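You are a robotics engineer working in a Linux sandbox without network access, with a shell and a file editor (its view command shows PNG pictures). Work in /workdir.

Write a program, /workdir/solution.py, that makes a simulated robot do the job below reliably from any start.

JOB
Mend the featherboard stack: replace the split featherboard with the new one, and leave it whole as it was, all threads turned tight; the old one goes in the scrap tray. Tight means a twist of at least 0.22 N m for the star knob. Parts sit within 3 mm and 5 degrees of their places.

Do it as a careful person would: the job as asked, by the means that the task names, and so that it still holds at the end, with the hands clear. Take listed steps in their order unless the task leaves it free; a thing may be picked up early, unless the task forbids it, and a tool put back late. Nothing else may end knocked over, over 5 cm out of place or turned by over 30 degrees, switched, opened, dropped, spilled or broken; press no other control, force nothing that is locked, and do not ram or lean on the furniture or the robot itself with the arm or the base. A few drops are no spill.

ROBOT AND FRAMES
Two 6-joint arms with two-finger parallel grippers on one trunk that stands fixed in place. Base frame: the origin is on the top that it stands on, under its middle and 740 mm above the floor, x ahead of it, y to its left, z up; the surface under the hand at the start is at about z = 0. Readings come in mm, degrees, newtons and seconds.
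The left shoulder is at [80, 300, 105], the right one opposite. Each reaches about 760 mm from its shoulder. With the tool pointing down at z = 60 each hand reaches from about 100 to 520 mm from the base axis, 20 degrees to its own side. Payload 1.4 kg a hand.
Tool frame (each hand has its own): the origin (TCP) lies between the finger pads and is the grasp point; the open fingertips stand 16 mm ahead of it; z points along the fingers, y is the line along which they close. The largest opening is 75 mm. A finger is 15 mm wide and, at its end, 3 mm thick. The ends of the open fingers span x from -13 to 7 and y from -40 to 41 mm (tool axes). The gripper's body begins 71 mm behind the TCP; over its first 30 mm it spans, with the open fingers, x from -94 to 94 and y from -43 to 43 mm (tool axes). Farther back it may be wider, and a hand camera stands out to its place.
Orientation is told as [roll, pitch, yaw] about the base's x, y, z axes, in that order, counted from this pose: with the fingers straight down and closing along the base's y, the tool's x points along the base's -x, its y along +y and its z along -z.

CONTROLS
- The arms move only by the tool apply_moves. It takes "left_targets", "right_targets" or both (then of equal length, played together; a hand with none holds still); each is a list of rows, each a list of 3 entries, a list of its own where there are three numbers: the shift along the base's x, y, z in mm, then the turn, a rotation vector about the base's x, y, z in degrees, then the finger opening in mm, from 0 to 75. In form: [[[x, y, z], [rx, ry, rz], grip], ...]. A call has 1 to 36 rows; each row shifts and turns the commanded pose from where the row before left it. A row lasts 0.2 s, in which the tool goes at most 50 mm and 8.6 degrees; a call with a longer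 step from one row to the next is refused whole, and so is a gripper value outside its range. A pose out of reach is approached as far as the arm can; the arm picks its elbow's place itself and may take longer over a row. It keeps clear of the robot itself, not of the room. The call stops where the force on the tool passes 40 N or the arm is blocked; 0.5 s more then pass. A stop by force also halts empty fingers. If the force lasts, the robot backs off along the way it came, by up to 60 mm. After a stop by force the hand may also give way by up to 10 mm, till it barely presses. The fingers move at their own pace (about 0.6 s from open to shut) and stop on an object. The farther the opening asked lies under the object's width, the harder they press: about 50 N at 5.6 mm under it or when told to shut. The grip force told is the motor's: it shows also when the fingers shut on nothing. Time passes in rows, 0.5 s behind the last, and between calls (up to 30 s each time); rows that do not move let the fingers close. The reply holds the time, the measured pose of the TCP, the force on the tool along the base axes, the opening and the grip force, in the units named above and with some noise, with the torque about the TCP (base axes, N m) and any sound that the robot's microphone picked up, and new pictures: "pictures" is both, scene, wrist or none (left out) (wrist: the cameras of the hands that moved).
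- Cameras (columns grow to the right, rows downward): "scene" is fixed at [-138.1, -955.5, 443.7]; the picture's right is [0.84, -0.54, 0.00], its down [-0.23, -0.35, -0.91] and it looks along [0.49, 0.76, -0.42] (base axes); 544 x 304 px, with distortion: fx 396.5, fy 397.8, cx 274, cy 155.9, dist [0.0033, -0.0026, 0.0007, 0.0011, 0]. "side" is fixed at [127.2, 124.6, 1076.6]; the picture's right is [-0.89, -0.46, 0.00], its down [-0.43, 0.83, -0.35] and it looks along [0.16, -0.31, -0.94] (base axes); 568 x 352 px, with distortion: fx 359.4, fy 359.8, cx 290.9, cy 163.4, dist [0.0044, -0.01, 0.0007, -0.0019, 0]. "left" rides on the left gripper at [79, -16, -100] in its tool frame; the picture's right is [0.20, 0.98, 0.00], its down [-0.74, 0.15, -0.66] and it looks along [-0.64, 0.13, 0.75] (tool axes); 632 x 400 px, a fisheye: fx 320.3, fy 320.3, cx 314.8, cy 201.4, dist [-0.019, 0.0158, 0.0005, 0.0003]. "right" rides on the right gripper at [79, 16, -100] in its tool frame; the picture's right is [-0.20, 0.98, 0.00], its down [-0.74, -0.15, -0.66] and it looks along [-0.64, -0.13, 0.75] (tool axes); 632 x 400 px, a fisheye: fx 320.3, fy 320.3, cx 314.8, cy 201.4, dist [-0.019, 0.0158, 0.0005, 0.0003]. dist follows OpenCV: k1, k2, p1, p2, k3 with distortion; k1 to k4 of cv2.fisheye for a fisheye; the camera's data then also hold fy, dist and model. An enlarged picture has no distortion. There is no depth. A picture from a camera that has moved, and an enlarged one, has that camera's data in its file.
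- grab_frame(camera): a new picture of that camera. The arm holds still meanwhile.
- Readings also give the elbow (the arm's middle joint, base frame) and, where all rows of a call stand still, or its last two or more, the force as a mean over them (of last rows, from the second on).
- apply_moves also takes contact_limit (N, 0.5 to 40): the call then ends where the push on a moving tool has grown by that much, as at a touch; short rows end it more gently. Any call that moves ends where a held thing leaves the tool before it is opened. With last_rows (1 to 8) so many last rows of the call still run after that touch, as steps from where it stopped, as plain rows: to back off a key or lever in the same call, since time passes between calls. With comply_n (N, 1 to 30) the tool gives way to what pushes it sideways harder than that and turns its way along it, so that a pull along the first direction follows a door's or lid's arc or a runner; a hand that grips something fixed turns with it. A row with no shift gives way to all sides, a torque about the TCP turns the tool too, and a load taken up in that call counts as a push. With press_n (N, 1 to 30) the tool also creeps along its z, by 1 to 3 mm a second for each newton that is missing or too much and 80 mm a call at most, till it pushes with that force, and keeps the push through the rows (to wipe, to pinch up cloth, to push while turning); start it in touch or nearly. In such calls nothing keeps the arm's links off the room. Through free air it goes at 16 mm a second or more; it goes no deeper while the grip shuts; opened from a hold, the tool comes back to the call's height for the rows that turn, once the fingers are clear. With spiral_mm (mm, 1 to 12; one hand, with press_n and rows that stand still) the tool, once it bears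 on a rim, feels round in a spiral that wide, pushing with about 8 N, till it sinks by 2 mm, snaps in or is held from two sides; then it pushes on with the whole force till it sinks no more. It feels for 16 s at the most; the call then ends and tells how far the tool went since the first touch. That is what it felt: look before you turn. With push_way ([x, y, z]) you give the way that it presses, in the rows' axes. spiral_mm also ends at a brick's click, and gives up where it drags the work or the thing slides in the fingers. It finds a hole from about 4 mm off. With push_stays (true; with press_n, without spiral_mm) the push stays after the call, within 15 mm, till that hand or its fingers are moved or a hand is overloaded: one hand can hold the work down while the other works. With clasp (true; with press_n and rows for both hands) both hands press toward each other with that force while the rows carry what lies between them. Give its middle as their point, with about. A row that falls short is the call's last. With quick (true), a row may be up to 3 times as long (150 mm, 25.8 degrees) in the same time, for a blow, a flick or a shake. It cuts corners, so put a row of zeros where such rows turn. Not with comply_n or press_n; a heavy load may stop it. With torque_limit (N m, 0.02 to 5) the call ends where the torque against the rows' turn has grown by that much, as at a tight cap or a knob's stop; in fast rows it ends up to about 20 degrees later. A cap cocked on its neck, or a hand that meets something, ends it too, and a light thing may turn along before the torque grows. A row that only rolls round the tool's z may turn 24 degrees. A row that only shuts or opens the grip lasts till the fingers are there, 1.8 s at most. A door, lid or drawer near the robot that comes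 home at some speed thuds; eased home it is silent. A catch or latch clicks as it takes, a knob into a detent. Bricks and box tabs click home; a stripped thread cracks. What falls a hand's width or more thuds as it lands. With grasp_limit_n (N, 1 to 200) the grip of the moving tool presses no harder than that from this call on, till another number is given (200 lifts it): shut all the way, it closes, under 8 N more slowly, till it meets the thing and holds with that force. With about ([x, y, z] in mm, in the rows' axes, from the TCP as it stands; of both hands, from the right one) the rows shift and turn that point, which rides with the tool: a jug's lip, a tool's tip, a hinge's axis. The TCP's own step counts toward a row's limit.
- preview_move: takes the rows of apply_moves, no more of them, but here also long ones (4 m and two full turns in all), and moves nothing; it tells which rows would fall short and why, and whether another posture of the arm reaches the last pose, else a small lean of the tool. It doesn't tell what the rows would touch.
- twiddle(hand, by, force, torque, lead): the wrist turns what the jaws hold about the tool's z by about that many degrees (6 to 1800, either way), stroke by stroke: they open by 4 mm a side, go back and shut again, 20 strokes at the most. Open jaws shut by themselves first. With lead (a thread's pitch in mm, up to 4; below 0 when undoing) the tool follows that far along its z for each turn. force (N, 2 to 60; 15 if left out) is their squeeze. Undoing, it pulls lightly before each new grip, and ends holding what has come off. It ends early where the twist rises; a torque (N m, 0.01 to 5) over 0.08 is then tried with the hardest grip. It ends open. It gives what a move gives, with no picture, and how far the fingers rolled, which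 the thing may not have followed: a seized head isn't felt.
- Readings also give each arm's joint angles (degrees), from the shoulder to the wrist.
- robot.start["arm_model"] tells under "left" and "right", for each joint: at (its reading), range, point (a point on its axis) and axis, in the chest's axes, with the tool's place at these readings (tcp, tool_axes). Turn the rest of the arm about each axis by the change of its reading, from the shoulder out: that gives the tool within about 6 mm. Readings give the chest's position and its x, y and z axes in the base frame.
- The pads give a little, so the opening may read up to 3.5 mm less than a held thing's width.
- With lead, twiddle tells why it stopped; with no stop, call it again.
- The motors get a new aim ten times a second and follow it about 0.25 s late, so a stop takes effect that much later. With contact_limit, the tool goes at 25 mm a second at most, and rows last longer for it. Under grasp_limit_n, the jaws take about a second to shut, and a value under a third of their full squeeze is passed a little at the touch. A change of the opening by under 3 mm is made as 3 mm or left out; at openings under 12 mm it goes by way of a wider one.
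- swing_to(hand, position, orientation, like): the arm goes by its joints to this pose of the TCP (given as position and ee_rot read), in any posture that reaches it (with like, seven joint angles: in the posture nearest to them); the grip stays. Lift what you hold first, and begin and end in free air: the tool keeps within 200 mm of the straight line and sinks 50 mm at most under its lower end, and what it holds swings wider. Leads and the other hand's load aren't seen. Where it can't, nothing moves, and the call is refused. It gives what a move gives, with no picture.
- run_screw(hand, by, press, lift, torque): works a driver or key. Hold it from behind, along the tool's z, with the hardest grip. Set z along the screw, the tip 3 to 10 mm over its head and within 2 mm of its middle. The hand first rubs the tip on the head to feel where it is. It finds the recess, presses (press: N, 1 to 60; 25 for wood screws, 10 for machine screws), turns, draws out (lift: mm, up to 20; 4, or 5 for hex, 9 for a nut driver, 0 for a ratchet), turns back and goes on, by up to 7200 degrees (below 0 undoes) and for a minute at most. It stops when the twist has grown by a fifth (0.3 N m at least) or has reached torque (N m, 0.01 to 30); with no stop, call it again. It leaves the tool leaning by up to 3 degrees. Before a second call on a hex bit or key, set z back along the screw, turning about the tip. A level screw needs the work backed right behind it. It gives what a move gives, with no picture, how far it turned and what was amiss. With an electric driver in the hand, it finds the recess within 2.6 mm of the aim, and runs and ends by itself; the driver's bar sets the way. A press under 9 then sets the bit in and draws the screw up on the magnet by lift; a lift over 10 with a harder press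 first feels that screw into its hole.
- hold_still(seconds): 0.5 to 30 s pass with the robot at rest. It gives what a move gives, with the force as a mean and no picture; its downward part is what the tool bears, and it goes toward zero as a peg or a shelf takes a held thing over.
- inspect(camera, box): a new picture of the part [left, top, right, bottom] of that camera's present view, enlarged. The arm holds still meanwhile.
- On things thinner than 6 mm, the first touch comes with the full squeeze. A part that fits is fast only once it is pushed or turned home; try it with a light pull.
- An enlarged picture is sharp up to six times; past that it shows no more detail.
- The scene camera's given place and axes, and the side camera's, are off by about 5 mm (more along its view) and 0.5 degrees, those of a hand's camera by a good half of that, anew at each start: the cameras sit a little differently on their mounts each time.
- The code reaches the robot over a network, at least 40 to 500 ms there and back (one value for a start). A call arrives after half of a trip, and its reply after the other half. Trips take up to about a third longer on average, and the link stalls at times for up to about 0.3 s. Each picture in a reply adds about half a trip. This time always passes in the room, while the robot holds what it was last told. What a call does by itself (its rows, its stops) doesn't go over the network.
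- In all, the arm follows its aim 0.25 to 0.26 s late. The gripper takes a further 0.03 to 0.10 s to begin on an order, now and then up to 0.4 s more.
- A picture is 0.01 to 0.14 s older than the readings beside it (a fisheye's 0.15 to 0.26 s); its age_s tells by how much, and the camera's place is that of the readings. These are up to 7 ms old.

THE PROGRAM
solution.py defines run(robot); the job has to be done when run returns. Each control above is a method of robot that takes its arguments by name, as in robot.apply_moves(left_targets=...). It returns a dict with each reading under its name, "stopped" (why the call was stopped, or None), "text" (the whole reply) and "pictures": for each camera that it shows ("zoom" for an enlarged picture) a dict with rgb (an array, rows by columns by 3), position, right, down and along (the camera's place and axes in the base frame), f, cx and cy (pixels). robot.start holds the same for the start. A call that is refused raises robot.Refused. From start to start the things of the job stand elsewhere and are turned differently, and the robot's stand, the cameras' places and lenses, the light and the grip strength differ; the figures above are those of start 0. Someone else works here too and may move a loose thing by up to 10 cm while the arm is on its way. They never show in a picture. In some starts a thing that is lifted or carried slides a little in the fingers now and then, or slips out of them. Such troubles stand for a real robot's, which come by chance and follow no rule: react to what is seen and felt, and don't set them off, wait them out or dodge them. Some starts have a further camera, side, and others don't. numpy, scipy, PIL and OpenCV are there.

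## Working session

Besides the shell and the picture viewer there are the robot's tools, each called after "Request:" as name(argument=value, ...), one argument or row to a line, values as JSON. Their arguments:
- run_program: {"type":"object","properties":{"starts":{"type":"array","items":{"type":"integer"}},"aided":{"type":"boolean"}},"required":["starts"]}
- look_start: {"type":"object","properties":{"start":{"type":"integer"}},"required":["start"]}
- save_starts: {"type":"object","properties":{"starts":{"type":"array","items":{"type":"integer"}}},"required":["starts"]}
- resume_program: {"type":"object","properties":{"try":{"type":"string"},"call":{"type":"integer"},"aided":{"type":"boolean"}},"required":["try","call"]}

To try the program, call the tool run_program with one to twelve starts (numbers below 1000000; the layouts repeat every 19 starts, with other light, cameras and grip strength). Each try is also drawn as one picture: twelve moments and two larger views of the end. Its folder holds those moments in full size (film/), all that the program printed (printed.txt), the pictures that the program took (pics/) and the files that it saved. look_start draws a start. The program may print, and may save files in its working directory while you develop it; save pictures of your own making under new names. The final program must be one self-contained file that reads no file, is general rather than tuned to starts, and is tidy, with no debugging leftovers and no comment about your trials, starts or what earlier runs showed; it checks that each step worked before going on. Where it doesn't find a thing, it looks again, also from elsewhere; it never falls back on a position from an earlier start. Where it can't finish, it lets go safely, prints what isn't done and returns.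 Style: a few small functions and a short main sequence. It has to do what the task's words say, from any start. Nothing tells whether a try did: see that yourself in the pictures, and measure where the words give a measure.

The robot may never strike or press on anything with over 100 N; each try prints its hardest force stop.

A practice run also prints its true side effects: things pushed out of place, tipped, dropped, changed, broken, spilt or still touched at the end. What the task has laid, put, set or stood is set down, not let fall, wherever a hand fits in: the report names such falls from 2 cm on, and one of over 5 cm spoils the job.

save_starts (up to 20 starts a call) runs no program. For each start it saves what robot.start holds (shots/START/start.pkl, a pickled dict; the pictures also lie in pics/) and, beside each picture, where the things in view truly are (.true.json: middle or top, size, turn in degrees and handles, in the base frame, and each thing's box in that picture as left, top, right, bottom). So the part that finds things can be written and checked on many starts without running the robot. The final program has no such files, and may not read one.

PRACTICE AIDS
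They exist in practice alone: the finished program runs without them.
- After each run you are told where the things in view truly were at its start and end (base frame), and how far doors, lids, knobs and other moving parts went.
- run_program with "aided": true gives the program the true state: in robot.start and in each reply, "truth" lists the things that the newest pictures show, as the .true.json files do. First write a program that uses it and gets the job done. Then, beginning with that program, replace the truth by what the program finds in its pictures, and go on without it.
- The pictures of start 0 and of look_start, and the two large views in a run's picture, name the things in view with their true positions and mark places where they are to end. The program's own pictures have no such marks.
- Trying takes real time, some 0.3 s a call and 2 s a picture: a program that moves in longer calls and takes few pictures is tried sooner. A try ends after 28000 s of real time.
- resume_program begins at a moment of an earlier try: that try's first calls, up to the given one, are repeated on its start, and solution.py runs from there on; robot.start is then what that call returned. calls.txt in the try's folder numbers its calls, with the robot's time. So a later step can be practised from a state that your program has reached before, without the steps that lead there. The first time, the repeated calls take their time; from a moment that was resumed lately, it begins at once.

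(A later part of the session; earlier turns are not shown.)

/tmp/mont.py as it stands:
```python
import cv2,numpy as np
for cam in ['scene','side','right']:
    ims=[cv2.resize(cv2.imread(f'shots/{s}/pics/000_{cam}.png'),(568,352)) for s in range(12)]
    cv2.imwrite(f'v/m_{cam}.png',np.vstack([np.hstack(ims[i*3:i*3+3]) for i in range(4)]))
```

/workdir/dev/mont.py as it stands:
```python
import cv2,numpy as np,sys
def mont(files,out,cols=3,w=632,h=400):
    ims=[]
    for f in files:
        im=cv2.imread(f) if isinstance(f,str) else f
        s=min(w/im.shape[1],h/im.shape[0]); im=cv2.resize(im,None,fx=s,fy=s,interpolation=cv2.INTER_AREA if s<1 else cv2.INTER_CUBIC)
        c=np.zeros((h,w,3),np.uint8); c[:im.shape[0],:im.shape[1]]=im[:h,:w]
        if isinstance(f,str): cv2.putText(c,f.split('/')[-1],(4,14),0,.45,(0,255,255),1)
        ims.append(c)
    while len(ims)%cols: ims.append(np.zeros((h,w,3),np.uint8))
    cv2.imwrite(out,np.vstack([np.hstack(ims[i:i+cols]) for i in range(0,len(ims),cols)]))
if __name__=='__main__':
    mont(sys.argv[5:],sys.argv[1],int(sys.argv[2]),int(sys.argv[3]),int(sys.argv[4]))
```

Request:
run_program(
  starts=[95,96,97,98,99,100,101,102,103,104,105,106],
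  aided=true,
)

```text
start 95: the program ran to its end; ended at 27 s after 18 calls; force stops 0; side effects: none; picture: runs/015_start95/film.png
truly, at the start (base frame, mm): new featherboard middle [327.0, -47.0, 7.0], turned -3.0 degrees; spacer block middle [350.0, -250.0, 29.0], turned -90.0 degrees; red featherboard middle [359.0, -250.0, 45.0], turned -90.0 degrees; clamp bar middle [350.0, -250.0, 56.0], turned -90.0 degrees; star knob middle [350.0, -210.0, 73.0], turned -90.0 degrees; star knob middle [350.0, -290.0, 73.0], turned -90.0 degrees; split featherboard middle [359.0, -250.0, 13.0], turned -90.0 degrees; scrap tray top [345.0, -540.0, 4.0], turned -90.0 degrees; scrap tray middle [345.0, -540.0, 16.0], turned -90.0 degrees; leaflet middle [706.0, -225.0, 133.0], turned -88.0 degrees
truly, at the end (base frame, mm): new featherboard middle [327.0, -47.0, 7.0], turned -3.0 degrees; spacer block middle [350.0, -250.0, 29.0], turned -90.0 degrees; red featherboard middle [359.0, -250.0, 45.0], turned -90.0 degrees; clamp bar middle [350.0, -250.0, 56.0], turned -90.0 degrees; star knob middle [350.0, -210.0, 73.0], turned -90.0 degrees; star knob middle [350.0, -290.0, 73.0], turned -90.0 degrees; split featherboard middle [359.0, -250.0, 13.0], turned -90.0 degrees; scrap tray top [345.0, -540.0, 4.0], turned -90.0 degrees; scrap tray middle [345.0, -540.0, 16.0], turned -90.0 degrees
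  fit 1 at [ 191.4 -298.6  125.2    0.1    0.1    0.3] moved [0. 0. 0. 0. 0. 0.] [fingers 0.85/106 [-2.8  1.7  3.5 -0.  -0.   0. ]]
  fit 2 at [ 191.4 -298.6  125.2    0.1    0.1    0.3] moved [0. 0. 0. 0. 0. 0.] [fingers 0.85/105]
  fit 3 at [ 191.4 -298.6  125.2    0.1    0.1    0.3] moved [0. 0. 0. 0. 0. 0.] [fingers 0.89/105]
True [  80.88368055   15.14565736 -103.3787027 ]
15 170 8.839593804016218
50 200 9.956609573668203
50 340 4.40970651793846
-40 340 4.409706517938474
-30 200 9.956609573668231

start 96: the program ran to its end; ended at 25 s after 18 calls; force stops 0; side effects: none; picture: runs/015_start96/film.png
truly, at the start (base frame, mm): new featherboard middle [259.0, -264.0, 7.0], turned 99.0 degrees; spacer block middle [350.0, -250.0, 29.0], turned -90.0 degrees; red featherboard middle [359.0, -250.0, 45.0], turned -90.0 degrees; clamp bar middle [350.0, -250.0, 56.0], turned -90.0 degrees; star knob middle [350.0, -210.0, 73.0], turned -90.0 degrees; star knob middle [350.0, -290.0, 73.0], turned -90.0 degrees; split featherboard middle [359.0, -250.0, 13.0], turned -90.0 degrees; scrap tray top [345.0, -540.0, 4.0], turned -90.0 degrees; scrap tray middle [345.0, -540.0, 16.0], turned -90.0 degrees; leaflet middle [703.0, -261.0, 133.0], turned -89.0 degrees
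truly, at the end (base frame, mm): new featherboard middle [259.0, -264.0, 7.0], turned 99.0 degrees; spacer block middle [350.0, -250.0, 29.0], turned -90.0 degrees; red featherboard middle [359.0, -250.0, 45.0], turned -90.0 degrees; clamp bar middle [350.0, -250.0, 56.0], turned -90.0 degrees; star knob middle [350.0, -210.0, 73.0], turned -90.0 degrees; star knob middle [350.0, -290.0, 73.0], turned -90.0 degrees; split featherboard middle [359.0, -250.0, 13.0], turned -90.0 degrees; scrap tray top [345.0, -540.0, 4.0], turned -90.0 degrees; scrap tray middle [345.0, -540.0, 16.0], turned -90.0 degrees
  fit 1 at [ 191.8 -299.8  124.7   -0.    -0.1    0.1] moved [0. 0. 0. 0. 0. 0.] [fingers 0.96/92 [ 0.7  0.  -5.9  0.   0.  -0. ]]
  fit 2 at [ 191.8 -299.8  124.7   -0.    -0.1    0.1] moved [0. 0. 0. 0. 0. 0.] [fingers 0.91/109]
  fit 3 at [ 191.8 -299.8  124.7   -0.    -0.1    0.1] moved [0. 0. 0. 0. 0. 0.] [fingers 0.91/109]
True [ 77.45227122  16.0656528  -93.87532891]
15 170 8.876395572196458
50 200 9.996707483817872
50 340 4.469264267905899
-40 340 4.469264267905913
-30 200 9.996707483817858

start 97: the program ran to its end; ended at 27 s after 18 calls; force stops 0; side effects: none; picture: runs/015_start97/film.png
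truly, at the start (base frame, mm): new featherboard middle [221.0, -143.0, 7.0], turned 63.0 degrees; spacer block middle [350.0, -200.0, 29.0], turned -90.0 degrees; red featherboard middle [359.0, -200.0, 45.0], turned -90.0 degrees; clamp bar middle [350.0, -200.0, 56.0], turned -90.0 degrees; star knob middle [350.0, -160.0, 73.0], turned -90.0 degrees; star knob middle [350.0, -240.0, 73.0], turned -90.0 degrees; split featherboard middle [359.0, -200.0, 13.0], turned -90.0 degrees; scrap tray top [345.0, -490.0, 4.0], turned -90.0 degrees; scrap tray middle [345.0, -490.0, 16.0], turned -90.0 degrees; leaflet middle [653.0, -214.0, 133.0], turned -92.0 degrees
truly, at the end (base frame, mm): new featherboard middle [221.0, -143.0, 7.0], turned 63.0 degrees; spacer block middle [350.0, -200.0, 29.0], turned -90.0 degrees; red featherboard middle [359.0, -200.0, 45.0], turned -90.0 degrees; clamp bar middle [350.0, -200.0, 56.0], turned -90.0 degrees; star knob middle [350.0, -160.0, 73.0], turned -90.0 degrees; star knob middle [350.0, -240.0, 73.0], turned -90.0 degrees; split featherboard middle [359.0, -200.0, 13.0], turned -90.0 degrees; scrap tray top [345.0, -490.0, 4.0], turned -90.0 degrees; scrap tray middle [345.0, -490.0, 16.0], turned -90.0 degrees
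  fit 1 at [ 191.2 -299.7  125.2   -0.1   -0.     0.2] moved [0. 0. 0. 0. 0. 0.] [fingers 0.98/105 [ 1.2  2.8  0.   0.   0.  -0. ]]
  fit 2 at [ 191.2 -299.7  125.2   -0.1   -0.     0.2] moved [0. 0. 0. 0. 0. 0.] [fingers 1.00/102]
  fit 3 at [ 191.2 -299.7  125.2   -0.1   -0.     0.2] moved [0. 0. 0. 0. 0. 0.] [fingers 1.00/102]
True [ 77.38908629  14.37516349 -99.89302262]
15 170 8.87774696137329
50 200 9.996214998851372
50 340 4.457313774797925
-40 340 4.45731377479791
-30 200 9.996214998851357

start 98: the program ran to its end; ended at 30 s after 18 calls; force stops 0; side effects: none; picture: runs/015_start98/film.png
truly, at the start (base frame, mm): new featherboard middle [193.0, -186.0, 7.0], turned -112.0 degrees; spacer block middle [350.0, -250.0, 29.0], turned -90.0 degrees; red featherboard middle [359.0, -250.0, 45.0], turned -90.0 degrees; clamp bar middle [350.0, -250.0, 56.0], turned -90.0 degrees; star knob middle [350.0, -210.0, 73.0], turned -90.0 degrees; star knob middle [350.0, -290.0, 73.0], turned -90.0 degrees; split featherboard middle [359.0, -250.0, 13.0], turned -90.0 degrees; scrap tray top [345.0, -540.0, 4.0], turned -90.0 degrees; scrap tray middle [345.0, -540.0, 16.0], turned -90.0 degrees; leaflet middle [689.0, -238.0, 133.0], turned -91.0 degrees
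truly, at the end (base frame, mm): new featherboard middle [193.0, -186.0, 7.0], turned -112.0 degrees; spacer block middle [350.0, -250.0, 29.0], turned -90.0 degrees; red featherboard middle [359.0, -250.0, 45.0], turned -90.0 degrees; clamp bar middle [350.0, -250.0, 56.0], turned -90.0 degrees; star knob middle [350.0, -210.0, 73.0], turned -90.0 degrees; star knob middle [350.0, -290.0, 73.0], turned -90.0 degrees; split featherboard middle [359.0, -250.0, 13.0], turned -90.0 degrees; scrap tray top [345.0, -540.0, 4.0], turned -90.0 degrees; scrap tray middle [345.0, -540.0, 16.0], turned -90.0 degrees
  fit 1 at [ 191.8 -300.2  125.8   -0.1    0.3   -0.1] moved [0. 0. 0. 0. 0. 0.] [fingers 0.99/105 [-4.   1.5  3.  -0.   0.   0. ]]
  fit 2 at [ 191.8 -300.2  125.8   -0.1    0.3   -0.1] moved [0. 0. 0. 0. 0. 0.] [fingers 0.99/108]
  fit 3 at [ 191.8 -300.2  125.8   -0.1    0.3   -0.1] moved [0. 0. 0. 0. 0. 0.] [fingers 0.99/108]
True [  83.006442     15.71021116 -103.27915752]
15 170 8.829586532459018
50 200 9.948655932968947
50 340 4.4092438692287175
-40 340 4.409243869228732
-30 200 9.948655932968961

start 99: the program ran to its end; ended at 26 s after 18 calls; force stops 0; side effects: none; picture: runs/015_start99/film.png
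truly, at the start (base frame, mm): new featherboard middle [315.0, -58.0, 7.0], turned 135.0 degrees; spacer block middle [350.0, -250.0, 29.0], turned -90.0 degrees; red featherboard middle [359.0, -250.0, 45.0], turned -90.0 degrees; clamp bar middle [350.0, -250.0, 56.0], turned -90.0 degrees; star knob middle [350.0, -210.0, 73.0], turned -90.0 degrees; star knob middle [350.0, -290.0, 73.0], turned -90.0 degrees; split featherboard middle [359.0, -250.0, 13.0], turned -90.0 degrees; scrap tray top [345.0, -540.0, 4.0], turned -90.0 degrees; scrap tray middle [345.0, -540.0, 16.0], turned -90.0 degrees; leaflet middle [673.0, -224.0, 133.0], turned -94.0 degrees
truly, at the end (base frame, mm): new featherboard middle [315.0, -58.0, 7.0], turned 135.0 degrees; spacer block middle [350.0, -250.0, 29.0], turned -90.0 degrees; red featherboard middle [359.0, -250.0, 45.0], turned -90.0 degrees; clamp bar middle [350.0, -250.0, 56.0], turned -90.0 degrees; star knob middle [350.0, -210.0, 73.0], turned -90.0 degrees; star knob middle [350.0, -290.0, 73.0], turned -90.0 degrees; split featherboard middle [359.0, -250.0, 13.0], turned -90.0 degrees; scrap tray top [345.0, -540.0, 4.0], turned -90.0 degrees; scrap tray middle [345.0, -540.0, 16.0], turned -90.0 degrees
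  fit 1 at [ 190.9 -299.7  125.3   -0.1   -0.1   -0. ] moved [0. 0. 0. 0. 0. 0.] [fingers 0.98/95 [-0.7  0.9 -3.8 -0.   0.   0. ]]
  fit 2 at [ 190.9 -299.7  125.3   -0.1   -0.1   -0. ] moved [0. 0. 0. 0. 0. 0.] [fingers 0.94/111]
  fit 3 at [ 190.9 -299.7  125.3   -0.1   -0.1   -0. ] moved [0. 0. 0. 0. 0. 0.] [fingers 0.93/111]
True [ 79.69397335  15.90828319 -96.01672418]
15 170 8.861086078467437
50 200 9.979808898636392
50 340 4.440414796136025
-40 340 4.440414796136025
-30 200 9.979808898636392

start 100: the program ran to its end; ended at 27 s after 18 calls; force stops 0; side effects: none; picture: runs/015_start100/film.png
truly, at the start (base frame, mm): new featherboard middle [254.0, -32.0, 7.0], turned -57.0 degrees; spacer block middle [350.0, -250.0, 29.0], turned -90.0 degrees; red featherboard middle [359.0, -250.0, 45.0], turned -90.0 degrees; clamp bar middle [350.0, -250.0, 56.0], turned -90.0 degrees; star knob middle [350.0, -210.0, 73.0], turned -90.0 degrees; star knob middle [350.0, -290.0, 73.0], turned -90.0 degrees; split featherboard middle [359.0, -250.0, 13.0], turned -90.0 degrees; scrap tray top [345.0, -540.0, 4.0], turned -90.0 degrees; scrap tray middle [345.0, -540.0, 16.0], turned -90.0 degrees; leaflet middle [685.0, -232.0, 133.0], turned -86.0 degrees
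truly, at the end (base frame, mm): new featherboard middle [254.0, -32.0, 7.0], turned -57.0 degrees; spacer block middle [350.0, -250.0, 29.0], turned -90.0 degrees; red featherboard middle [359.0, -250.0, 45.0], turned -90.0 degrees; clamp bar middle [350.0, -250.0, 56.0], turned -90.0 degrees; star knob middle [350.0, -210.0, 73.0], turned -90.0 degrees; star knob middle [350.0, -290.0, 73.0], turned -90.0 degrees; split featherboard middle [359.0, -250.0, 13.0], turned -90.0 degrees; scrap tray top [345.0, -540.0, 4.0], turned -90.0 degrees; scrap tray middle [345.0, -540.0, 16.0], turned -90.0 degrees
  fit 1 at [ 191.5 -299.2  125.8    0.    -0.1   -0. ] moved [0. 0. 0. 0. 0. 0.] [fingers 0.93/105 [-2.  -0.9  0.8 -0.  -0.   0. ]]
  fit 2 at [ 191.5 -299.2  125.8    0.    -0.1   -0. ] moved [0. 0. 0. 0. 0. 0.] [fingers 0.94/109]
  fit 3 at [ 191.5 -299.2  125.8    0.    -0.1   -0. ] moved [0. 0. 0. 0. 0. 0.] [fingers 0.94/109]
True [  81.47311795   17.57048651 -100.41604171]
15 170 8.851745914257023
50 200 9.970393018702921
50 340 4.433222615840577
-40 340 4.433222615840563
-30 200 9.970393018702936

start 101: the program ran to its end; ended at 33 s after 18 calls; force stops 0; side effects: none; picture: runs/015_start101/film.png
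truly, at the start (base frame, mm): new featherboard middle [291.0, -17.0, 7.0], turned -26.0 degrees; spacer block middle [350.0, -200.0, 29.0], turned -90.0 degrees; red featherboard middle [359.0, -200.0, 45.0], turned -90.0 degrees; clamp bar middle [350.0, -200.0, 56.0], turned -90.0 degrees; star knob middle [350.0, -160.0, 73.0], turned -90.0 degrees; star knob middle [350.0, -240.0, 73.0], turned -90.0 degrees; split featherboard middle [359.0, -200.0, 13.0], turned -90.0 degrees; scrap tray top [345.0, -490.0, 4.0], turned -90.0 degrees; scrap tray middle [345.0, -490.0, 16.0], turned -90.0 degrees; leaflet middle [664.0, -188.0, 133.0], turned -94.0 degrees
truly, at the end (base frame, mm): new featherboard middle [291.0, -17.0, 7.0], turned -26.0 degrees; spacer block middle [350.0, -200.0, 29.0], turned -90.0 degrees; red featherboard middle [359.0, -200.0, 45.0], turned -90.0 degrees; clamp bar middle [350.0, -200.0, 56.0], turned -90.0 degrees; star knob middle [350.0, -160.0, 73.0], turned -90.0 degrees; star knob middle [350.0, -240.0, 73.0], turned -90.0 degrees; split featherboard middle [359.0, -200.0, 13.0], turned -90.0 degrees; scrap tray top [345.0, -490.0, 4.0], turned -90.0 degrees; scrap tray middle [345.0, -490.0, 16.0], turned -90.0 degrees
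  fit 1 at [ 191.3 -300.4  125.    -0.2   -0.5   -0.1] moved [0. 0. 0. 0. 0. 0.] [fingers 0.87/99 [-1.5  0.4 -2.4  0.   0.  -0. ]]
  fit 2 at [ 191.3 -300.4  125.    -0.2   -0.5   -0.1] moved [0. 0. 0. 0. 0. 0.] [fingers 0.85/110]
  fit 3 at [ 191.3 -300.4  125.    -0.2   -0.5   -0.1] moved [0. 0. 0. 0. 0. 0.] [fingers 0.85/110]
True [ 80.52987598  16.17207777 -97.33624902]
15 170 8.819244847842882
50 200 9.938682228721305
50 340 4.40517365181401
-40 340 4.4051736518140245
-30 200 9.938682228721305

start 102: the program ran to its end; ended at 29 s after 18 calls; force stops 0; side effects: none; picture: runs/015_start102/film.png
truly, at the start (base frame, mm): new featherboard middle [284.0, -52.0, 7.0], turned 171.0 degrees; spacer block middle [350.0, -250.0, 29.0], turned -90.0 degrees; red featherboard middle [359.0, -250.0, 45.0], turned -90.0 degrees; clamp bar middle [350.0, -250.0, 56.0], turned -90.0 degrees; star knob middle [350.0, -210.0, 73.0], turned -90.0 degrees; star knob middle [350.0, -290.0, 73.0], turned -90.0 degrees; split featherboard middle [359.0, -250.0, 13.0], turned -90.0 degrees; scrap tray top [345.0, -540.0, 4.0], turned -90.0 degrees; scrap tray middle [345.0, -540.0, 16.0], turned -90.0 degrees; leaflet middle [691.0, -283.0, 133.0], turned -92.0 degrees
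truly, at the end (base frame, mm): new featherboard middle [284.0, -52.0, 7.0], turned 171.0 degrees; spacer block middle [350.0, -250.0, 29.0], turned -90.0 degrees; red featherboard middle [359.0, -250.0, 45.0], turned -90.0 degrees; clamp bar middle [350.0, -250.0, 56.0], turned -90.0 degrees; star knob middle [350.0, -210.0, 73.0], turned -90.0 degrees; star knob middle [350.0, -290.0, 73.0], turned -90.0 degrees; split featherboard middle [359.0, -250.0, 13.0], turned -90.0 degrees; scrap tray top [345.0, -540.0, 4.0], turned -90.0 degrees; scrap tray middle [345.0, -540.0, 16.0], turned -90.0 degrees
  fit 1 at [ 191.4 -299.6  125.     0.1    0.1    0.1] moved [0. 0. 0. 0. 0. 0.] [fingers 1.00/97 [ 1.3 -0.4 -5.2 -0.   0.   0. ]]
  fit 2 at [ 191.4 -299.6  125.     0.1    0.1    0.1] moved [0. 0. 0. 0. 0. 0.] [fingers 0.99/107]
  fit 3 at [ 191.4 -299.6  125.     0.1    0.1    0.1] moved [0. 0. 0. 0. 0. 0.] [fingers 0.99/107]
True [ 76.87363126  16.90736994 -94.63650923]
15 170 8.872931874970405
50 200 9.992380763175603
50 340 4.463277814954452
-40 340 4.463277814954466
-30 200 9.992380763175603

start 103: the program ran to its end; ended at 29 s after 18 calls; force stops 0; side effects: none; picture: runs/015_start103/film.png
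truly, at the start (base frame, mm): new featherboard middle [217.0, -26.0, 7.0], turned -73.0 degrees; spacer block middle [350.0, -300.0, 29.0], turned -90.0 degrees; red featherboard middle [359.0, -300.0, 45.0], turned -90.0 degrees; clamp bar middle [350.0, -300.0, 56.0], turned -90.0 degrees; star knob middle [350.0, -260.0, 73.0], turned -90.0 degrees; star knob middle [350.0, -340.0, 73.0], turned -90.0 degrees; split featherboard middle [359.0, -300.0, 13.0], turned -90.0 degrees; scrap tray top [345.0, -590.0, 4.0], turned -90.0 degrees; leaflet middle [670.0, -319.0, 133.0], turned -95.0 degrees; scrap tray middle [345.0, -590.0, 16.0], turned -90.0 degrees
truly, at the end (base frame, mm): new featherboard middle [217.0, -26.0, 7.0], turned -73.0 degrees; spacer block middle [350.0, -300.0, 29.0], turned -90.0 degrees; red featherboard middle [359.0, -300.0, 45.0], turned -90.0 degrees; clamp bar middle [350.0, -300.0, 56.0], turned -90.0 degrees; star knob middle [350.0, -260.0, 73.0], turned -90.0 degrees; star knob middle [350.0, -340.0, 73.0], turned -90.0 degrees; split featherboard middle [359.0, -300.0, 13.0], turned -90.0 degrees; scrap tray top [345.0, -590.0, 4.0], turned -90.0 degrees; scrap tray middle [345.0, -590.0, 16.0], turned -90.0 degrees; leaflet middle [670.0, -319.0, 133.0], turned -95.0 degrees
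  fit 1 at [ 191.6 -297.9  125.1   -0.    -0.1   -0. ] moved [0. 0. 0. 0. 0. 0.] [fingers 0.98/101 [-1.7 -4.1 -0.2 -0.   0.   0. ]]
  fit 2 at [ 191.6 -297.9  125.1   -0.    -0.1   -0. ] moved [0. 0. 0. 0. 0. 0.] [fingers 0.96/109]
  fit 3 at [ 191.6 -297.9  125.1   -0.    -0.1   -0. ] moved [0. 0. 0. 0. 0. 0.] [fingers 0.96/109]
True [ 80.28194702  19.71651282 -99.74485166]
15 170 8.912313814921347
50 200 10.029356329630374
50 340 4.484926290127916
-40 340 4.484926290127902
-30 200 10.029356329630374

start 104: the program ran to its end; ended at 29 s after 18 calls; force stops 0; side effects: none; picture: runs/015_start104/film.png
truly, at the start (base frame, mm): new featherboard middle [278.0, -64.0, 7.0], turned 84.0 degrees; spacer block middle [350.0, -250.0, 29.0], turned -90.0 degrees; red featherboard middle [359.0, -250.0, 45.0], turned -90.0 degrees; clamp bar middle [350.0, -250.0, 56.0], turned -90.0 degrees; star knob middle [350.0, -210.0, 73.0], turned -90.0 degrees; star knob middle [350.0, -290.0, 73.0], turned -90.0 degrees; split featherboard middle [359.0, -250.0, 13.0], turned -90.0 degrees; scrap tray top [345.0, -540.0, 4.0], turned -90.0 degrees; scrap tray middle [345.0, -540.0, 16.0], turned -90.0 degrees; leaflet middle [678.0, -240.0, 133.0], turned -103.0 degrees
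truly, at the end (base frame, mm): new featherboard middle [278.0, -64.0, 7.0], turned 84.0 degrees; spacer block middle [350.0, -250.0, 29.0], turned -90.0 degrees; red featherboard middle [359.0, -250.0, 45.0], turned -90.0 degrees; clamp bar middle [350.0, -250.0, 56.0], turned -90.0 degrees; star knob middle [350.0, -210.0, 73.0], turned -90.0 degrees; star knob middle [350.0, -290.0, 73.0], turned -90.0 degrees; split featherboard middle [359.0, -250.0, 13.0], turned -90.0 degrees; scrap tray top [345.0, -540.0, 4.0], turned -90.0 degrees; scrap tray middle [345.0, -540.0, 16.0], turned -90.0 degrees
  fit 1 at [ 191.  -300.7  124.    -0.1    0.2    0.1] moved [0. 0. 0. 0. 0. 0.] [fingers 0.99/100 [ 5.1  1.5 -6.5 -0.   0.   0. ]]
  fit 2 at [ 191.  -300.7  124.    -0.1    0.2    0.1] moved [0. 0. 0. 0. 0. 0.] [fingers 0.99/102]
  fit 3 at [ 191.  -300.7  124.    -0.1    0.2    0.1] moved [0. 0. 0. 0. 0. 0.] [fingers 0.99/102]
True [ 73.36825641  15.76032953 -93.37140753]
15 170 8.87122689587548
50 200 9.987969515923865
50 340 4.441511980994974
-40 340 4.441511980995003
-30 200 9.987969515923865

start 105: the program ran to its end; ended at 26 s after 18 calls; force stops 0; side effects: none; picture: runs/015_start105/film.png
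truly, at the start (base frame, mm): new featherboard middle [211.0, -80.0, 7.0], turned -166.0 degrees; spacer block middle [350.0, -200.0, 29.0], turned -90.0 degrees; red featherboard middle [359.0, -200.0, 45.0], turned -90.0 degrees; clamp bar middle [350.0, -200.0, 56.0], turned -90.0 degrees; star knob middle [350.0, -160.0, 73.0], turned -90.0 degrees; star knob middle [350.0, -240.0, 73.0], turned -90.0 degrees; split featherboard middle [359.0, -200.0, 13.0], turned -90.0 degrees; scrap tray top [345.0, -490.0, 4.0], turned -90.0 degrees; scrap tray middle [345.0, -490.0, 16.0], turned -90.0 degrees; leaflet middle [663.0, -190.0, 133.0], turned -81.0 degrees
truly, at the end (base frame, mm): new featherboard middle [211.0, -80.0, 7.0], turned -166.0 degrees; spacer block middle [350.0, -200.0, 29.0], turned -90.0 degrees; red featherboard middle [359.0, -200.0, 45.0], turned -90.0 degrees; clamp bar middle [350.0, -200.0, 56.0], turned -90.0 degrees; star knob middle [350.0, -160.0, 73.0], turned -90.0 degrees; star knob middle [350.0, -240.0, 73.0], turned -90.0 degrees; split featherboard middle [359.0, -200.0, 13.0], turned -90.0 degrees; scrap tray top [345.0, -490.0, 4.0], turned -90.0 degrees; scrap tray middle [345.0, -490.0, 16.0], turned -90.0 degrees
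  fit 1 at [ 190.6 -300.7  124.4   -0.     0.1    0.2] moved [0. 0. 0. 0. 0. 0.] [fingers 0.94/108 [-0.9 -5.4  2.3 -0.  -0.   0. ]]
  fit 2 at [ 190.6 -300.7  124.4   -0.     0.1    0.2] moved [0. 0. 0. 0. 0. 0.] [fingers 0.99/103]
  fit 3 at [ 190.6 -300.7  124.4   -0.     0.1    0.2] moved [0. 0. 0. 0. 0. 0.] [fingers 0.99/103]
True [  79.20035737   21.03957335 -102.1796752 ]
15 170 8.857708305306076
50 200 9.978491771405672
50 340 4.448975286228304
-40 340 4.448975286228318
-30 200 9.978491771405672

start 106: the program ran to its end; ended at 25 s after 18 calls; force stops 0; side effects: none; picture: runs/015_start106/film.png
truly, at the start (base frame, mm): new featherboard middle [321.0, 16.0, 7.0], turned 137.0 degrees; spacer block middle [350.0, -250.0, 29.0], turned -90.0 degrees; red featherboard middle [359.0, -250.0, 45.0], turned -90.0 degrees; clamp bar middle [350.0, -250.0, 56.0], turned -90.0 degrees; star knob middle [350.0, -210.0, 73.0], turned -90.0 degrees; star knob middle [350.0, -290.0, 73.0], turned -90.0 degrees; split featherboard middle [359.0, -250.0, 13.0], turned -90.0 degrees; scrap tray top [345.0, -540.0, 4.0], turned -90.0 degrees; leaflet middle [656.0, -239.0, 133.0], turned -92.0 degrees; scrap tray middle [345.0, -540.0, 16.0], turned -90.0 degrees
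truly, at the end (base frame, mm): new featherboard middle [321.0, 16.0, 7.0], turned 137.0 degrees; spacer block middle [350.0, -250.0, 29.0], turned -90.0 degrees; red featherboard middle [359.0, -250.0, 45.0], turned -90.0 degrees; clamp bar middle [350.0, -250.0, 56.0], turned -90.0 degrees; star knob middle [350.0, -210.0, 73.0], turned -90.0 degrees; star knob middle [350.0, -290.0, 73.0], turned -90.0 degrees; split featherboard middle [359.0, -250.0, 13.0], turned -90.0 degrees; scrap tray top [345.0, -540.0, 4.0], turned -90.0 degrees; scrap tray middle [345.0, -540.0, 16.0], turned -90.0 degrees; leaflet middle [656.0, -239.0, 133.0], turned -92.0 degrees
  fit 1 at [ 190.3 -299.9  124.    -0.1    0.2    0.1] moved [0. 0. 0. 0. 0. 0.] [fingers 1.00/101 [-3.8  0.4  2.5 -0.  -0.   0. ]]
  fit 2 at [ 190.3 -299.9  124.    -0.1    0.2    0.1] moved [0. 0. 0. 0. 0. 0.] [fingers 1.00/109]
  fit 3 at [ 190.3 -299.9  124.    -0.1    0.2    0.1] moved [0. 0. 0. 0. 0. 0.] [fingers 1.00/109]
True [  82.05803232   16.48537199 -102.61398776]
15 170 8.850223465905088
50 200 9.967878842809696
50 340 4.423773767353566
-40 340 4.423773767353566
-30 200 9.967878842809696
```

Request:
run_program(
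  starts=[107,108,109,110,111,112,113,6],
  aided=true,
)

```text
start 107: the program ran to its end; ended at 26 s after 18 calls; force stops 0; side effects: none; picture: runs/016_start107/film.png
truly, at the start (base frame, mm): new featherboard middle [261.0, -4.0, 7.0], turned -178.0 degrees; spacer block middle [350.0, -300.0, 29.0], turned -90.0 degrees; red featherboard middle [359.0, -300.0, 45.0], turned -90.0 degrees; clamp bar middle [350.0, -300.0, 56.0], turned -90.0 degrees; star knob middle [350.0, -260.0, 73.0], turned -90.0 degrees; star knob middle [350.0, -340.0, 73.0], turned -90.0 degrees; split featherboard middle [359.0, -300.0, 13.0], turned -90.0 degrees; scrap tray top [345.0, -590.0, 4.0], turned -90.0 degrees; leaflet middle [686.0, -339.0, 133.0], turned -89.0 degrees; scrap tray middle [345.0, -590.0, 16.0], turned -90.0 degrees
truly, at the end (base frame, mm): new featherboard middle [261.0, -4.0, 7.0], turned -178.0 degrees; spacer block middle [350.0, -300.0, 29.0], turned -90.0 degrees; red featherboard middle [359.0, -300.0, 45.0], turned -90.0 degrees; clamp bar middle [350.0, -300.0, 56.0], turned -90.0 degrees; star knob middle [350.0, -260.0, 73.0], turned -90.0 degrees; star knob middle [350.0, -340.0, 73.0], turned -90.0 degrees; split featherboard middle [359.0, -300.0, 13.0], turned -90.0 degrees; scrap tray top [345.0, -590.0, 4.0], turned -90.0 degrees; scrap tray middle [345.0, -590.0, 16.0], turned -90.0 degrees; leaflet middle [686.0, -339.0, 133.0], turned -89.0 degrees
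  fit 1 at [ 190.9 -300.8  126.5   -0.1   -0.1    0. ] moved [0. 0. 0. 0. 0. 0.] [fingers 0.91/99 [-1.9  1.9 -1.4 -0.   0.   0. ]]
  fit 2 at [ 190.9 -300.8  126.5   -0.1   -0.1    0. ] moved [0. 0. 0. 0. 0. 0.] [fingers 0.93/109]
  fit 3 at [ 190.9 -300.8  126.5   -0.1   -0.1    0. ] moved [0. 0. 0. 0. 0. 0.] [fingers 0.94/109]
True [ 80.72213591  15.16749624 -98.56657193]
15 170 8.874688508635032
50 200 9.992530592274505
50 340 4.44853005583029
-40 340 4.448530055830304
-30 200 9.992530592274505

start 108: the program ran to its end; ended at 26 s after 18 calls; force stops 0; side effects: none; picture: runs/016_start108/film.png
truly, at the start (base frame, mm): new featherboard middle [211.0, -59.0, 7.0], turned 168.0 degrees; spacer block middle [350.0, -250.0, 29.0], turned -90.0 degrees; red featherboard middle [359.0, -250.0, 45.0], turned -90.0 degrees; clamp bar middle [350.0, -250.0, 56.0], turned -90.0 degrees; star knob middle [350.0, -210.0, 73.0], turned -90.0 degrees; star knob middle [350.0, -290.0, 73.0], turned -90.0 degrees; split featherboard middle [359.0, -250.0, 13.0], turned -90.0 degrees; scrap tray top [345.0, -540.0, 4.0], turned -90.0 degrees; scrap tray middle [345.0, -540.0, 16.0], turned -90.0 degrees; leaflet middle [693.0, -254.0, 133.0], turned -91.0 degrees
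truly, at the end (base frame, mm): new featherboard middle [211.0, -59.0, 7.0], turned 168.0 degrees; spacer block middle [350.0, -250.0, 29.0], turned -90.0 degrees; red featherboard middle [359.0, -250.0, 45.0], turned -90.0 degrees; clamp bar middle [350.0, -250.0, 56.0], turned -90.0 degrees; star knob middle [350.0, -210.0, 73.0], turned -90.0 degrees; star knob middle [350.0, -290.0, 73.0], turned -90.0 degrees; split featherboard middle [359.0, -250.0, 13.0], turned -90.0 degrees; scrap tray top [345.0, -540.0, 4.0], turned -90.0 degrees; scrap tray middle [345.0, -540.0, 16.0], turned -90.0 degrees
  fit 1 at [ 190.8 -299.5  123.8   -0.1    0.1    0. ] moved [0. 0. 0. 0. 0. 0.] [fingers 0.94/98 [ 0.   2.8 -3.1 -0.  -0.   0. ]]
  fit 2 at [ 190.8 -299.5  123.8   -0.1    0.1    0. ] moved [0. 0. 0. 0. 0. 0.] [fingers 0.96/108]
  fit 3 at [ 190.8 -299.5  123.8   -0.1    0.1    0. ] moved [0. 0. 0. 0. 0. 0.] [fingers 0.99/108]
True [ 79.06777871  13.89484361 -96.72967632]
15 170 8.883628424063673
50 200 10.000913250382794
50 340 4.458653190874813
-40 340 4.458653190874827
-30 200 10.000913250382794

start 109: the program ran to its end; ended at 35 s after 18 calls; force stops 0; side effects: none; picture: runs/016_start109/film.png
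truly, at the start (base frame, mm): new featherboard middle [261.0, -29.0, 7.0], turned 80.0 degrees; spacer block middle [350.0, -250.0, 29.0], turned -90.0 degrees; red featherboard middle [359.0, -250.0, 45.0], turned -90.0 degrees; clamp bar middle [350.0, -250.0, 56.0], turned -90.0 degrees; star knob middle [350.0, -210.0, 73.0], turned -90.0 degrees; star knob middle [350.0, -290.0, 73.0], turned -90.0 degrees; split featherboard middle [359.0, -250.0, 13.0], turned -90.0 degrees; scrap tray top [345.0, -540.0, 4.0], turned -90.0 degrees; scrap tray middle [345.0, -540.0, 16.0], turned -90.0 degrees; leaflet middle [677.0, -248.0, 133.0], turned -97.0 degrees
truly, at the end (base frame, mm): new featherboard middle [261.0, -29.0, 7.0], turned 80.0 degrees; spacer block middle [350.0, -250.0, 29.0], turned -90.0 degrees; red featherboard middle [359.0, -250.0, 45.0], turned -90.0 degrees; clamp bar middle [350.0, -250.0, 56.0], turned -90.0 degrees; star knob middle [350.0, -210.0, 73.0], turned -90.0 degrees; star knob middle [350.0, -290.0, 73.0], turned -90.0 degrees; split featherboard middle [359.0, -250.0, 13.0], turned -90.0 degrees; scrap tray top [345.0, -540.0, 4.0], turned -90.0 degrees; scrap tray middle [345.0, -540.0, 16.0], turned -90.0 degrees
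  fit 1 at [ 190.1 -298.3  124.4   -0.2   -0.    -0.1] moved [0. 0. 0. 0. 0. 0.] [fingers 0.98/107 [ 0.7  0.3 -0.3 -0.   0.   0. ]]
  fit 2 at [ 190.1 -298.3  124.4   -0.2   -0.    -0.1] moved [0. 0. 0. 0. 0. 0.] [fingers 0.99/105]
  fit 3 at [ 190.1 -298.3  124.4   -0.2   -0.    -0.1] moved [0. 0. 0. 0. 0. 0.] [fingers 0.98/107]
True [ 78.64069037  16.55930084 -99.32787473]
15 170 8.869828277396422
50 200 9.987497669769297
50 340 4.443571623595304
-40 340 4.443571623595332
-30 200 9.987497669769283

start 110: the program ran to its end; ended at 33 s after 18 calls; force stops 0; side effects: none; picture: runs/016_start110/film.png
truly, at the start (base frame, mm): new featherboard middle [372.0, 81.0, 7.0], turned 85.0 degrees; spacer block middle [350.0, -200.0, 29.0], turned -90.0 degrees; red featherboard middle [359.0, -200.0, 45.0], turned -90.0 degrees; clamp bar middle [350.0, -200.0, 56.0], turned -90.0 degrees; star knob middle [350.0, -160.0, 73.0], turned -90.0 degrees; star knob middle [350.0, -240.0, 73.0], turned -90.0 degrees; split featherboard middle [359.0, -200.0, 13.0], turned -90.0 degrees; scrap tray top [345.0, -490.0, 4.0], turned -90.0 degrees; scrap tray middle [345.0, -490.0, 16.0], turned -90.0 degrees; leaflet middle [688.0, -183.0, 133.0], turned -87.0 degrees
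truly, at the end (base frame, mm): new featherboard middle [372.0, 81.0, 7.0], turned 85.0 degrees; spacer block middle [350.0, -200.0, 29.0], turned -90.0 degrees; red featherboard middle [359.0, -200.0, 45.0], turned -90.0 degrees; clamp bar middle [350.0, -200.0, 56.0], turned -90.0 degrees; star knob middle [350.0, -160.0, 73.0], turned -90.0 degrees; star knob middle [350.0, -240.0, 73.0], turned -90.0 degrees; split featherboard middle [359.0, -200.0, 13.0], turned -90.0 degrees; scrap tray top [345.0, -490.0, 4.0], turned -90.0 degrees; scrap tray middle [345.0, -490.0, 16.0], turned -90.0 degrees
  fit 1 at [ 190.2 -298.7  124.5   -0.3    0.1   -0.1] moved [0. 0. 0. 0. 0. 0.] [fingers 0.99/104 [-3.2  2.2  2.3 -0.   0.   0. ]]
  fit 2 at [ 190.2 -298.7  124.5   -0.3    0.1   -0.1] moved [0. 0. 0. 0. 0. 0.] [fingers 0.99/106]
  fit 3 at [ 190.2 -298.7  124.5   -0.3    0.1   -0.1] moved [0. 0. 0. 0. 0. 0.] [fingers 0.99/105]
True [  81.46367646   14.66183997 -102.36960129]
15 170 8.839883196283083
50 200 9.958516594488614
50 340 4.420394083518119
-40 340 4.420394083518119
-30 200 9.958516594488614

start 111: the program ran to its end; ended at 25 s after 18 calls; force stops 0; side effects: none; picture: runs/016_start111/film.png
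truly, at the start (base frame, mm): new featherboard middle [279.0, -52.0, 7.0], turned -48.0 degrees; spacer block middle [350.0, -250.0, 29.0], turned -90.0 degrees; red featherboard middle [359.0, -250.0, 45.0], turned -90.0 degrees; clamp bar middle [350.0, -250.0, 56.0], turned -90.0 degrees; star knob middle [350.0, -210.0, 73.0], turned -90.0 degrees; star knob middle [350.0, -290.0, 73.0], turned -90.0 degrees; split featherboard middle [359.0, -250.0, 13.0], turned -90.0 degrees; scrap tray top [345.0, -540.0, 4.0], turned -90.0 degrees; scrap tray middle [345.0, -540.0, 16.0], turned -90.0 degrees; leaflet middle [680.0, -215.0, 133.0], turned -92.0 degrees
truly, at the end (base frame, mm): new featherboard middle [279.0, -52.0, 7.0], turned -48.0 degrees; spacer block middle [350.0, -250.0, 29.0], turned -90.0 degrees; red featherboard middle [359.0, -250.0, 45.0], turned -90.0 degrees; clamp bar middle [350.0, -250.0, 56.0], turned -90.0 degrees; star knob middle [350.0, -210.0, 73.0], turned -90.0 degrees; star knob middle [350.0, -290.0, 73.0], turned -90.0 degrees; split featherboard middle [359.0, -250.0, 13.0], turned -90.0 degrees; scrap tray top [345.0, -540.0, 4.0], turned -90.0 degrees; scrap tray middle [345.0, -540.0, 16.0], turned -90.0 degrees
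  fit 1 at [ 191.2 -299.8  124.9   -0.    -0.     0. ] moved [0. 0. 0. 0. 0. 0.] [fingers 0.98/95 [-4.9  0.3  0.5 -0.  -0.   0. ]]
  fit 2 at [ 191.2 -299.8  124.9   -0.    -0.     0. ] moved [0. 0. 0. 0. 0. 0.] [fingers 0.95/111]
  fit 3 at [ 191.2 -299.8  124.9   -0.    -0.     0. ] moved [0. 0. 0. 0. 0. 0.] [fingers 0.95/111]
True [  84.07908652   15.82640768 -100.43833459]
15 170 8.872552667540944
50 200 9.989903684679206
50 340 4.44413186760552
-40 340 4.444131867605535
-30 200 9.989903684679206

start 112: the program ran to its end; ended at 30 s after 18 calls; force stops 0; side effects: none; picture: runs/016_start112/film.png
truly, at the start (base frame, mm): new featherboard middle [274.0, 57.0, 7.0], turned -12.0 degrees; spacer block middle [350.0, -250.0, 29.0], turned -90.0 degrees; red featherboard middle [359.0, -250.0, 45.0], turned -90.0 degrees; clamp bar middle [350.0, -250.0, 56.0], turned -90.0 degrees; star knob middle [350.0, -210.0, 73.0], turned -90.0 degrees; star knob middle [350.0, -290.0, 73.0], turned -90.0 degrees; split featherboard middle [359.0, -250.0, 13.0], turned -90.0 degrees; scrap tray top [345.0, -540.0, 4.0], turned -90.0 degrees; leaflet middle [666.0, -265.0, 133.0], turned -98.0 degrees; scrap tray middle [345.0, -540.0, 16.0], turned -90.0 degrees
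truly, at the end (base frame, mm): new featherboard middle [274.0, 57.0, 7.0], turned -12.0 degrees; spacer block middle [350.0, -250.0, 29.0], turned -90.0 degrees; red featherboard middle [359.0, -250.0, 45.0], turned -90.0 degrees; clamp bar middle [350.0, -250.0, 56.0], turned -90.0 degrees; star knob middle [350.0, -210.0, 73.0], turned -90.0 degrees; star knob middle [350.0, -290.0, 73.0], turned -90.0 degrees; split featherboard middle [359.0, -250.0, 13.0], turned -90.0 degrees; scrap tray top [345.0, -540.0, 4.0], turned -90.0 degrees; scrap tray middle [345.0, -540.0, 16.0], turned -90.0 degrees; leaflet middle [666.0, -265.0, 133.0], turned -98.0 degrees
  fit 1 at [ 191.6 -298.9  125.3    0.2    0.2    0.2] moved [0. 0. 0. 0. 0. 0.] [fingers 1.00/85 [-8.3 -2.4  0.  -0.  -0.   0. ]]
  fit 2 at [ 191.6 -298.9  125.3    0.2    0.2    0.2] moved [0. 0. 0. 0. 0. 0.] [fingers 0.93/118]
  fit 3 at [ 191.6 -298.9  125.3    0.2    0.2    0.2] moved [0. 0. 0. 0. 0. 0.] [fingers 0.94/116]
True [  86.22313693   18.46855458 -100.28361527]
15 170 8.882465160808437
50 200 10.00212281223574
50 340 4.467234101393885
-40 340 4.467234101393899
-30 200 10.00212281223574

start 113: the program ran to its end; ended at 25 s after 18 calls; force stops 0; side effects: none; picture: runs/016_start113/film.png
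truly, at the start (base frame, mm): new featherboard middle [194.0, -142.0, 7.0], turned 34.0 degrees; spacer block middle [350.0, -250.0, 29.0], turned -90.0 degrees; red featherboard middle [359.0, -250.0, 45.0], turned -90.0 degrees; clamp bar middle [350.0, -250.0, 56.0], turned -90.0 degrees; star knob middle [350.0, -210.0, 73.0], turned -90.0 degrees; star knob middle [350.0, -290.0, 73.0], turned -90.0 degrees; split featherboard middle [359.0, -250.0, 13.0], turned -90.0 degrees; scrap tray top [345.0, -540.0, 4.0], turned -90.0 degrees; leaflet middle [668.0, -273.0, 133.0], turned -89.0 degrees; scrap tray middle [345.0, -540.0, 16.0], turned -90.0 degrees
truly, at the end (base frame, mm): new featherboard middle [194.0, -142.0, 7.0], turned 34.0 degrees; spacer block middle [350.0, -250.0, 29.0], turned -90.0 degrees; red featherboard middle [359.0, -250.0, 45.0], turned -90.0 degrees; clamp bar middle [350.0, -250.0, 56.0], turned -90.0 degrees; star knob middle [350.0, -210.0, 73.0], turned -90.0 degrees; star knob middle [350.0, -290.0, 73.0], turned -90.0 degrees; split featherboard middle [359.0, -250.0, 13.0], turned -90.0 degrees; scrap tray top [345.0, -540.0, 4.0], turned -90.0 degrees; scrap tray middle [345.0, -540.0, 16.0], turned -90.0 degrees; leaflet middle [668.0, -273.0, 133.0], turned -89.0 degrees
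  fit 1 at [ 190.2 -299.8  124.8    0.     0.1    0.1] moved [0. 0. 0. 0. 0. 0.] [fingers 0.99/112 [-0.3  0.5  3.8  0.  -0.  -0. ]]
  fit 2 at [ 190.2 -299.8  124.8    0.     0.1    0.1] moved [0. 0. 0. 0. 0. 0.] [fingers 0.99/103]
  fit 3 at [ 190.2 -299.8  124.8    0.     0.1    0.1] moved [0. 0. 0. 0. 0. 0.] [fingers 0.99/103]
True [  79.79297716   15.47089128 -103.86333263]
15 170 8.868527750073838
50 200 9.988362282849721
50 340 4.4553686284383645
-40 340 4.455368628438379
-30 200 9.988362282849721

start 6: the program ran to its end; ended at 32 s after 18 calls; force stops 0; side effects: none; picture: runs/016_start6/film.png
truly, at the start (base frame, mm): new featherboard middle [291.0, -17.0, 7.0], turned -26.0 degrees; spacer block middle [350.0, -200.0, 29.0], turned -90.0 degrees; red featherboard middle [359.0, -200.0, 45.0], turned -90.0 degrees; clamp bar middle [350.0, -200.0, 56.0], turned -90.0 degrees; star knob middle [350.0, -160.0, 73.0], turned -90.0 degrees; star knob middle [350.0, -240.0, 73.0], turned -90.0 degrees; split featherboard middle [359.0, -200.0, 13.0], turned -90.0 degrees; scrap tray top [345.0, -490.0, 4.0], turned -90.0 degrees; scrap tray middle [345.0, -490.0, 16.0], turned -90.0 degrees; leaflet middle [664.0, -188.0, 133.0], turned -94.0 degrees
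truly, at the end (base frame, mm): new featherboard middle [291.0, -17.0, 7.0], turned -26.0 degrees; spacer block middle [350.0, -200.0, 29.0], turned -90.0 degrees; red featherboard middle [359.0, -200.0, 45.0], turned -90.0 degrees; clamp bar middle [350.0, -200.0, 56.0], turned -90.0 degrees; star knob middle [350.0, -160.0, 73.0], turned -90.0 degrees; star knob middle [350.0, -240.0, 73.0], turned -90.0 degrees; split featherboard middle [359.0, -200.0, 13.0], turned -90.0 degrees; scrap tray top [345.0, -490.0, 4.0], turned -90.0 degrees; scrap tray middle [345.0, -490.0, 16.0], turned -90.0 degrees
  fit 1 at [ 190.2 -300.2  124.8   -0.2   -0.2   -0.2] moved [0. 0. 0. 0. 0. 0.] [fingers 0.87/95 [-0.5 -0.7 -4.2  0.   0.  -0. ]]
  fit 2 at [ 190.2 -300.2  124.8   -0.2   -0.2   -0.2] moved [0. 0. 0. 0. 0. 0.] [fingers 0.83/109]
  fit 3 at [ 190.2 -300.2  124.8   -0.2   -0.2   -0.2] moved [0. 0. 0. 0. 0. 0.] [fingers 0.83/109]
True [ 78.7201148   17.37022127 -95.57901406]
15 170 8.888111180720102
50 200 10.004945497359031
50 340 4.457790498357539
-40 340 4.457790498357539
-30 200 10.004945497359031
```

```bash
cd /workdir && ls runs/015_start95/pics | grep png | tr '\n' ' '; python3 - <<'EOF'
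import sys,glob; sys.path.insert(0,'dev')
from mont import mont
fs=[sorted(glob.glob(f'{d}/pics/*right.png'))[1] for d in sorted(glob.glob('runs/01[56]_*'))]
import cv2
ims=[]
for f in fs:
    im=cv2.imread(f); cv2.putText(im,f.split('/')[1],(4,390),0,.8,(0,255,255),2); ims.append(im)
mont(ims,'v/a.png',4,420,266)
EOF
```

```text
000_left.png 000_right.png 000_scene.png 000_side.png 002_zoom.png 005_right.png 007_zoom.png 010_zoom.png 012_right.png 014_right.png 017_right.png 020_right.png 022_right.png 
```

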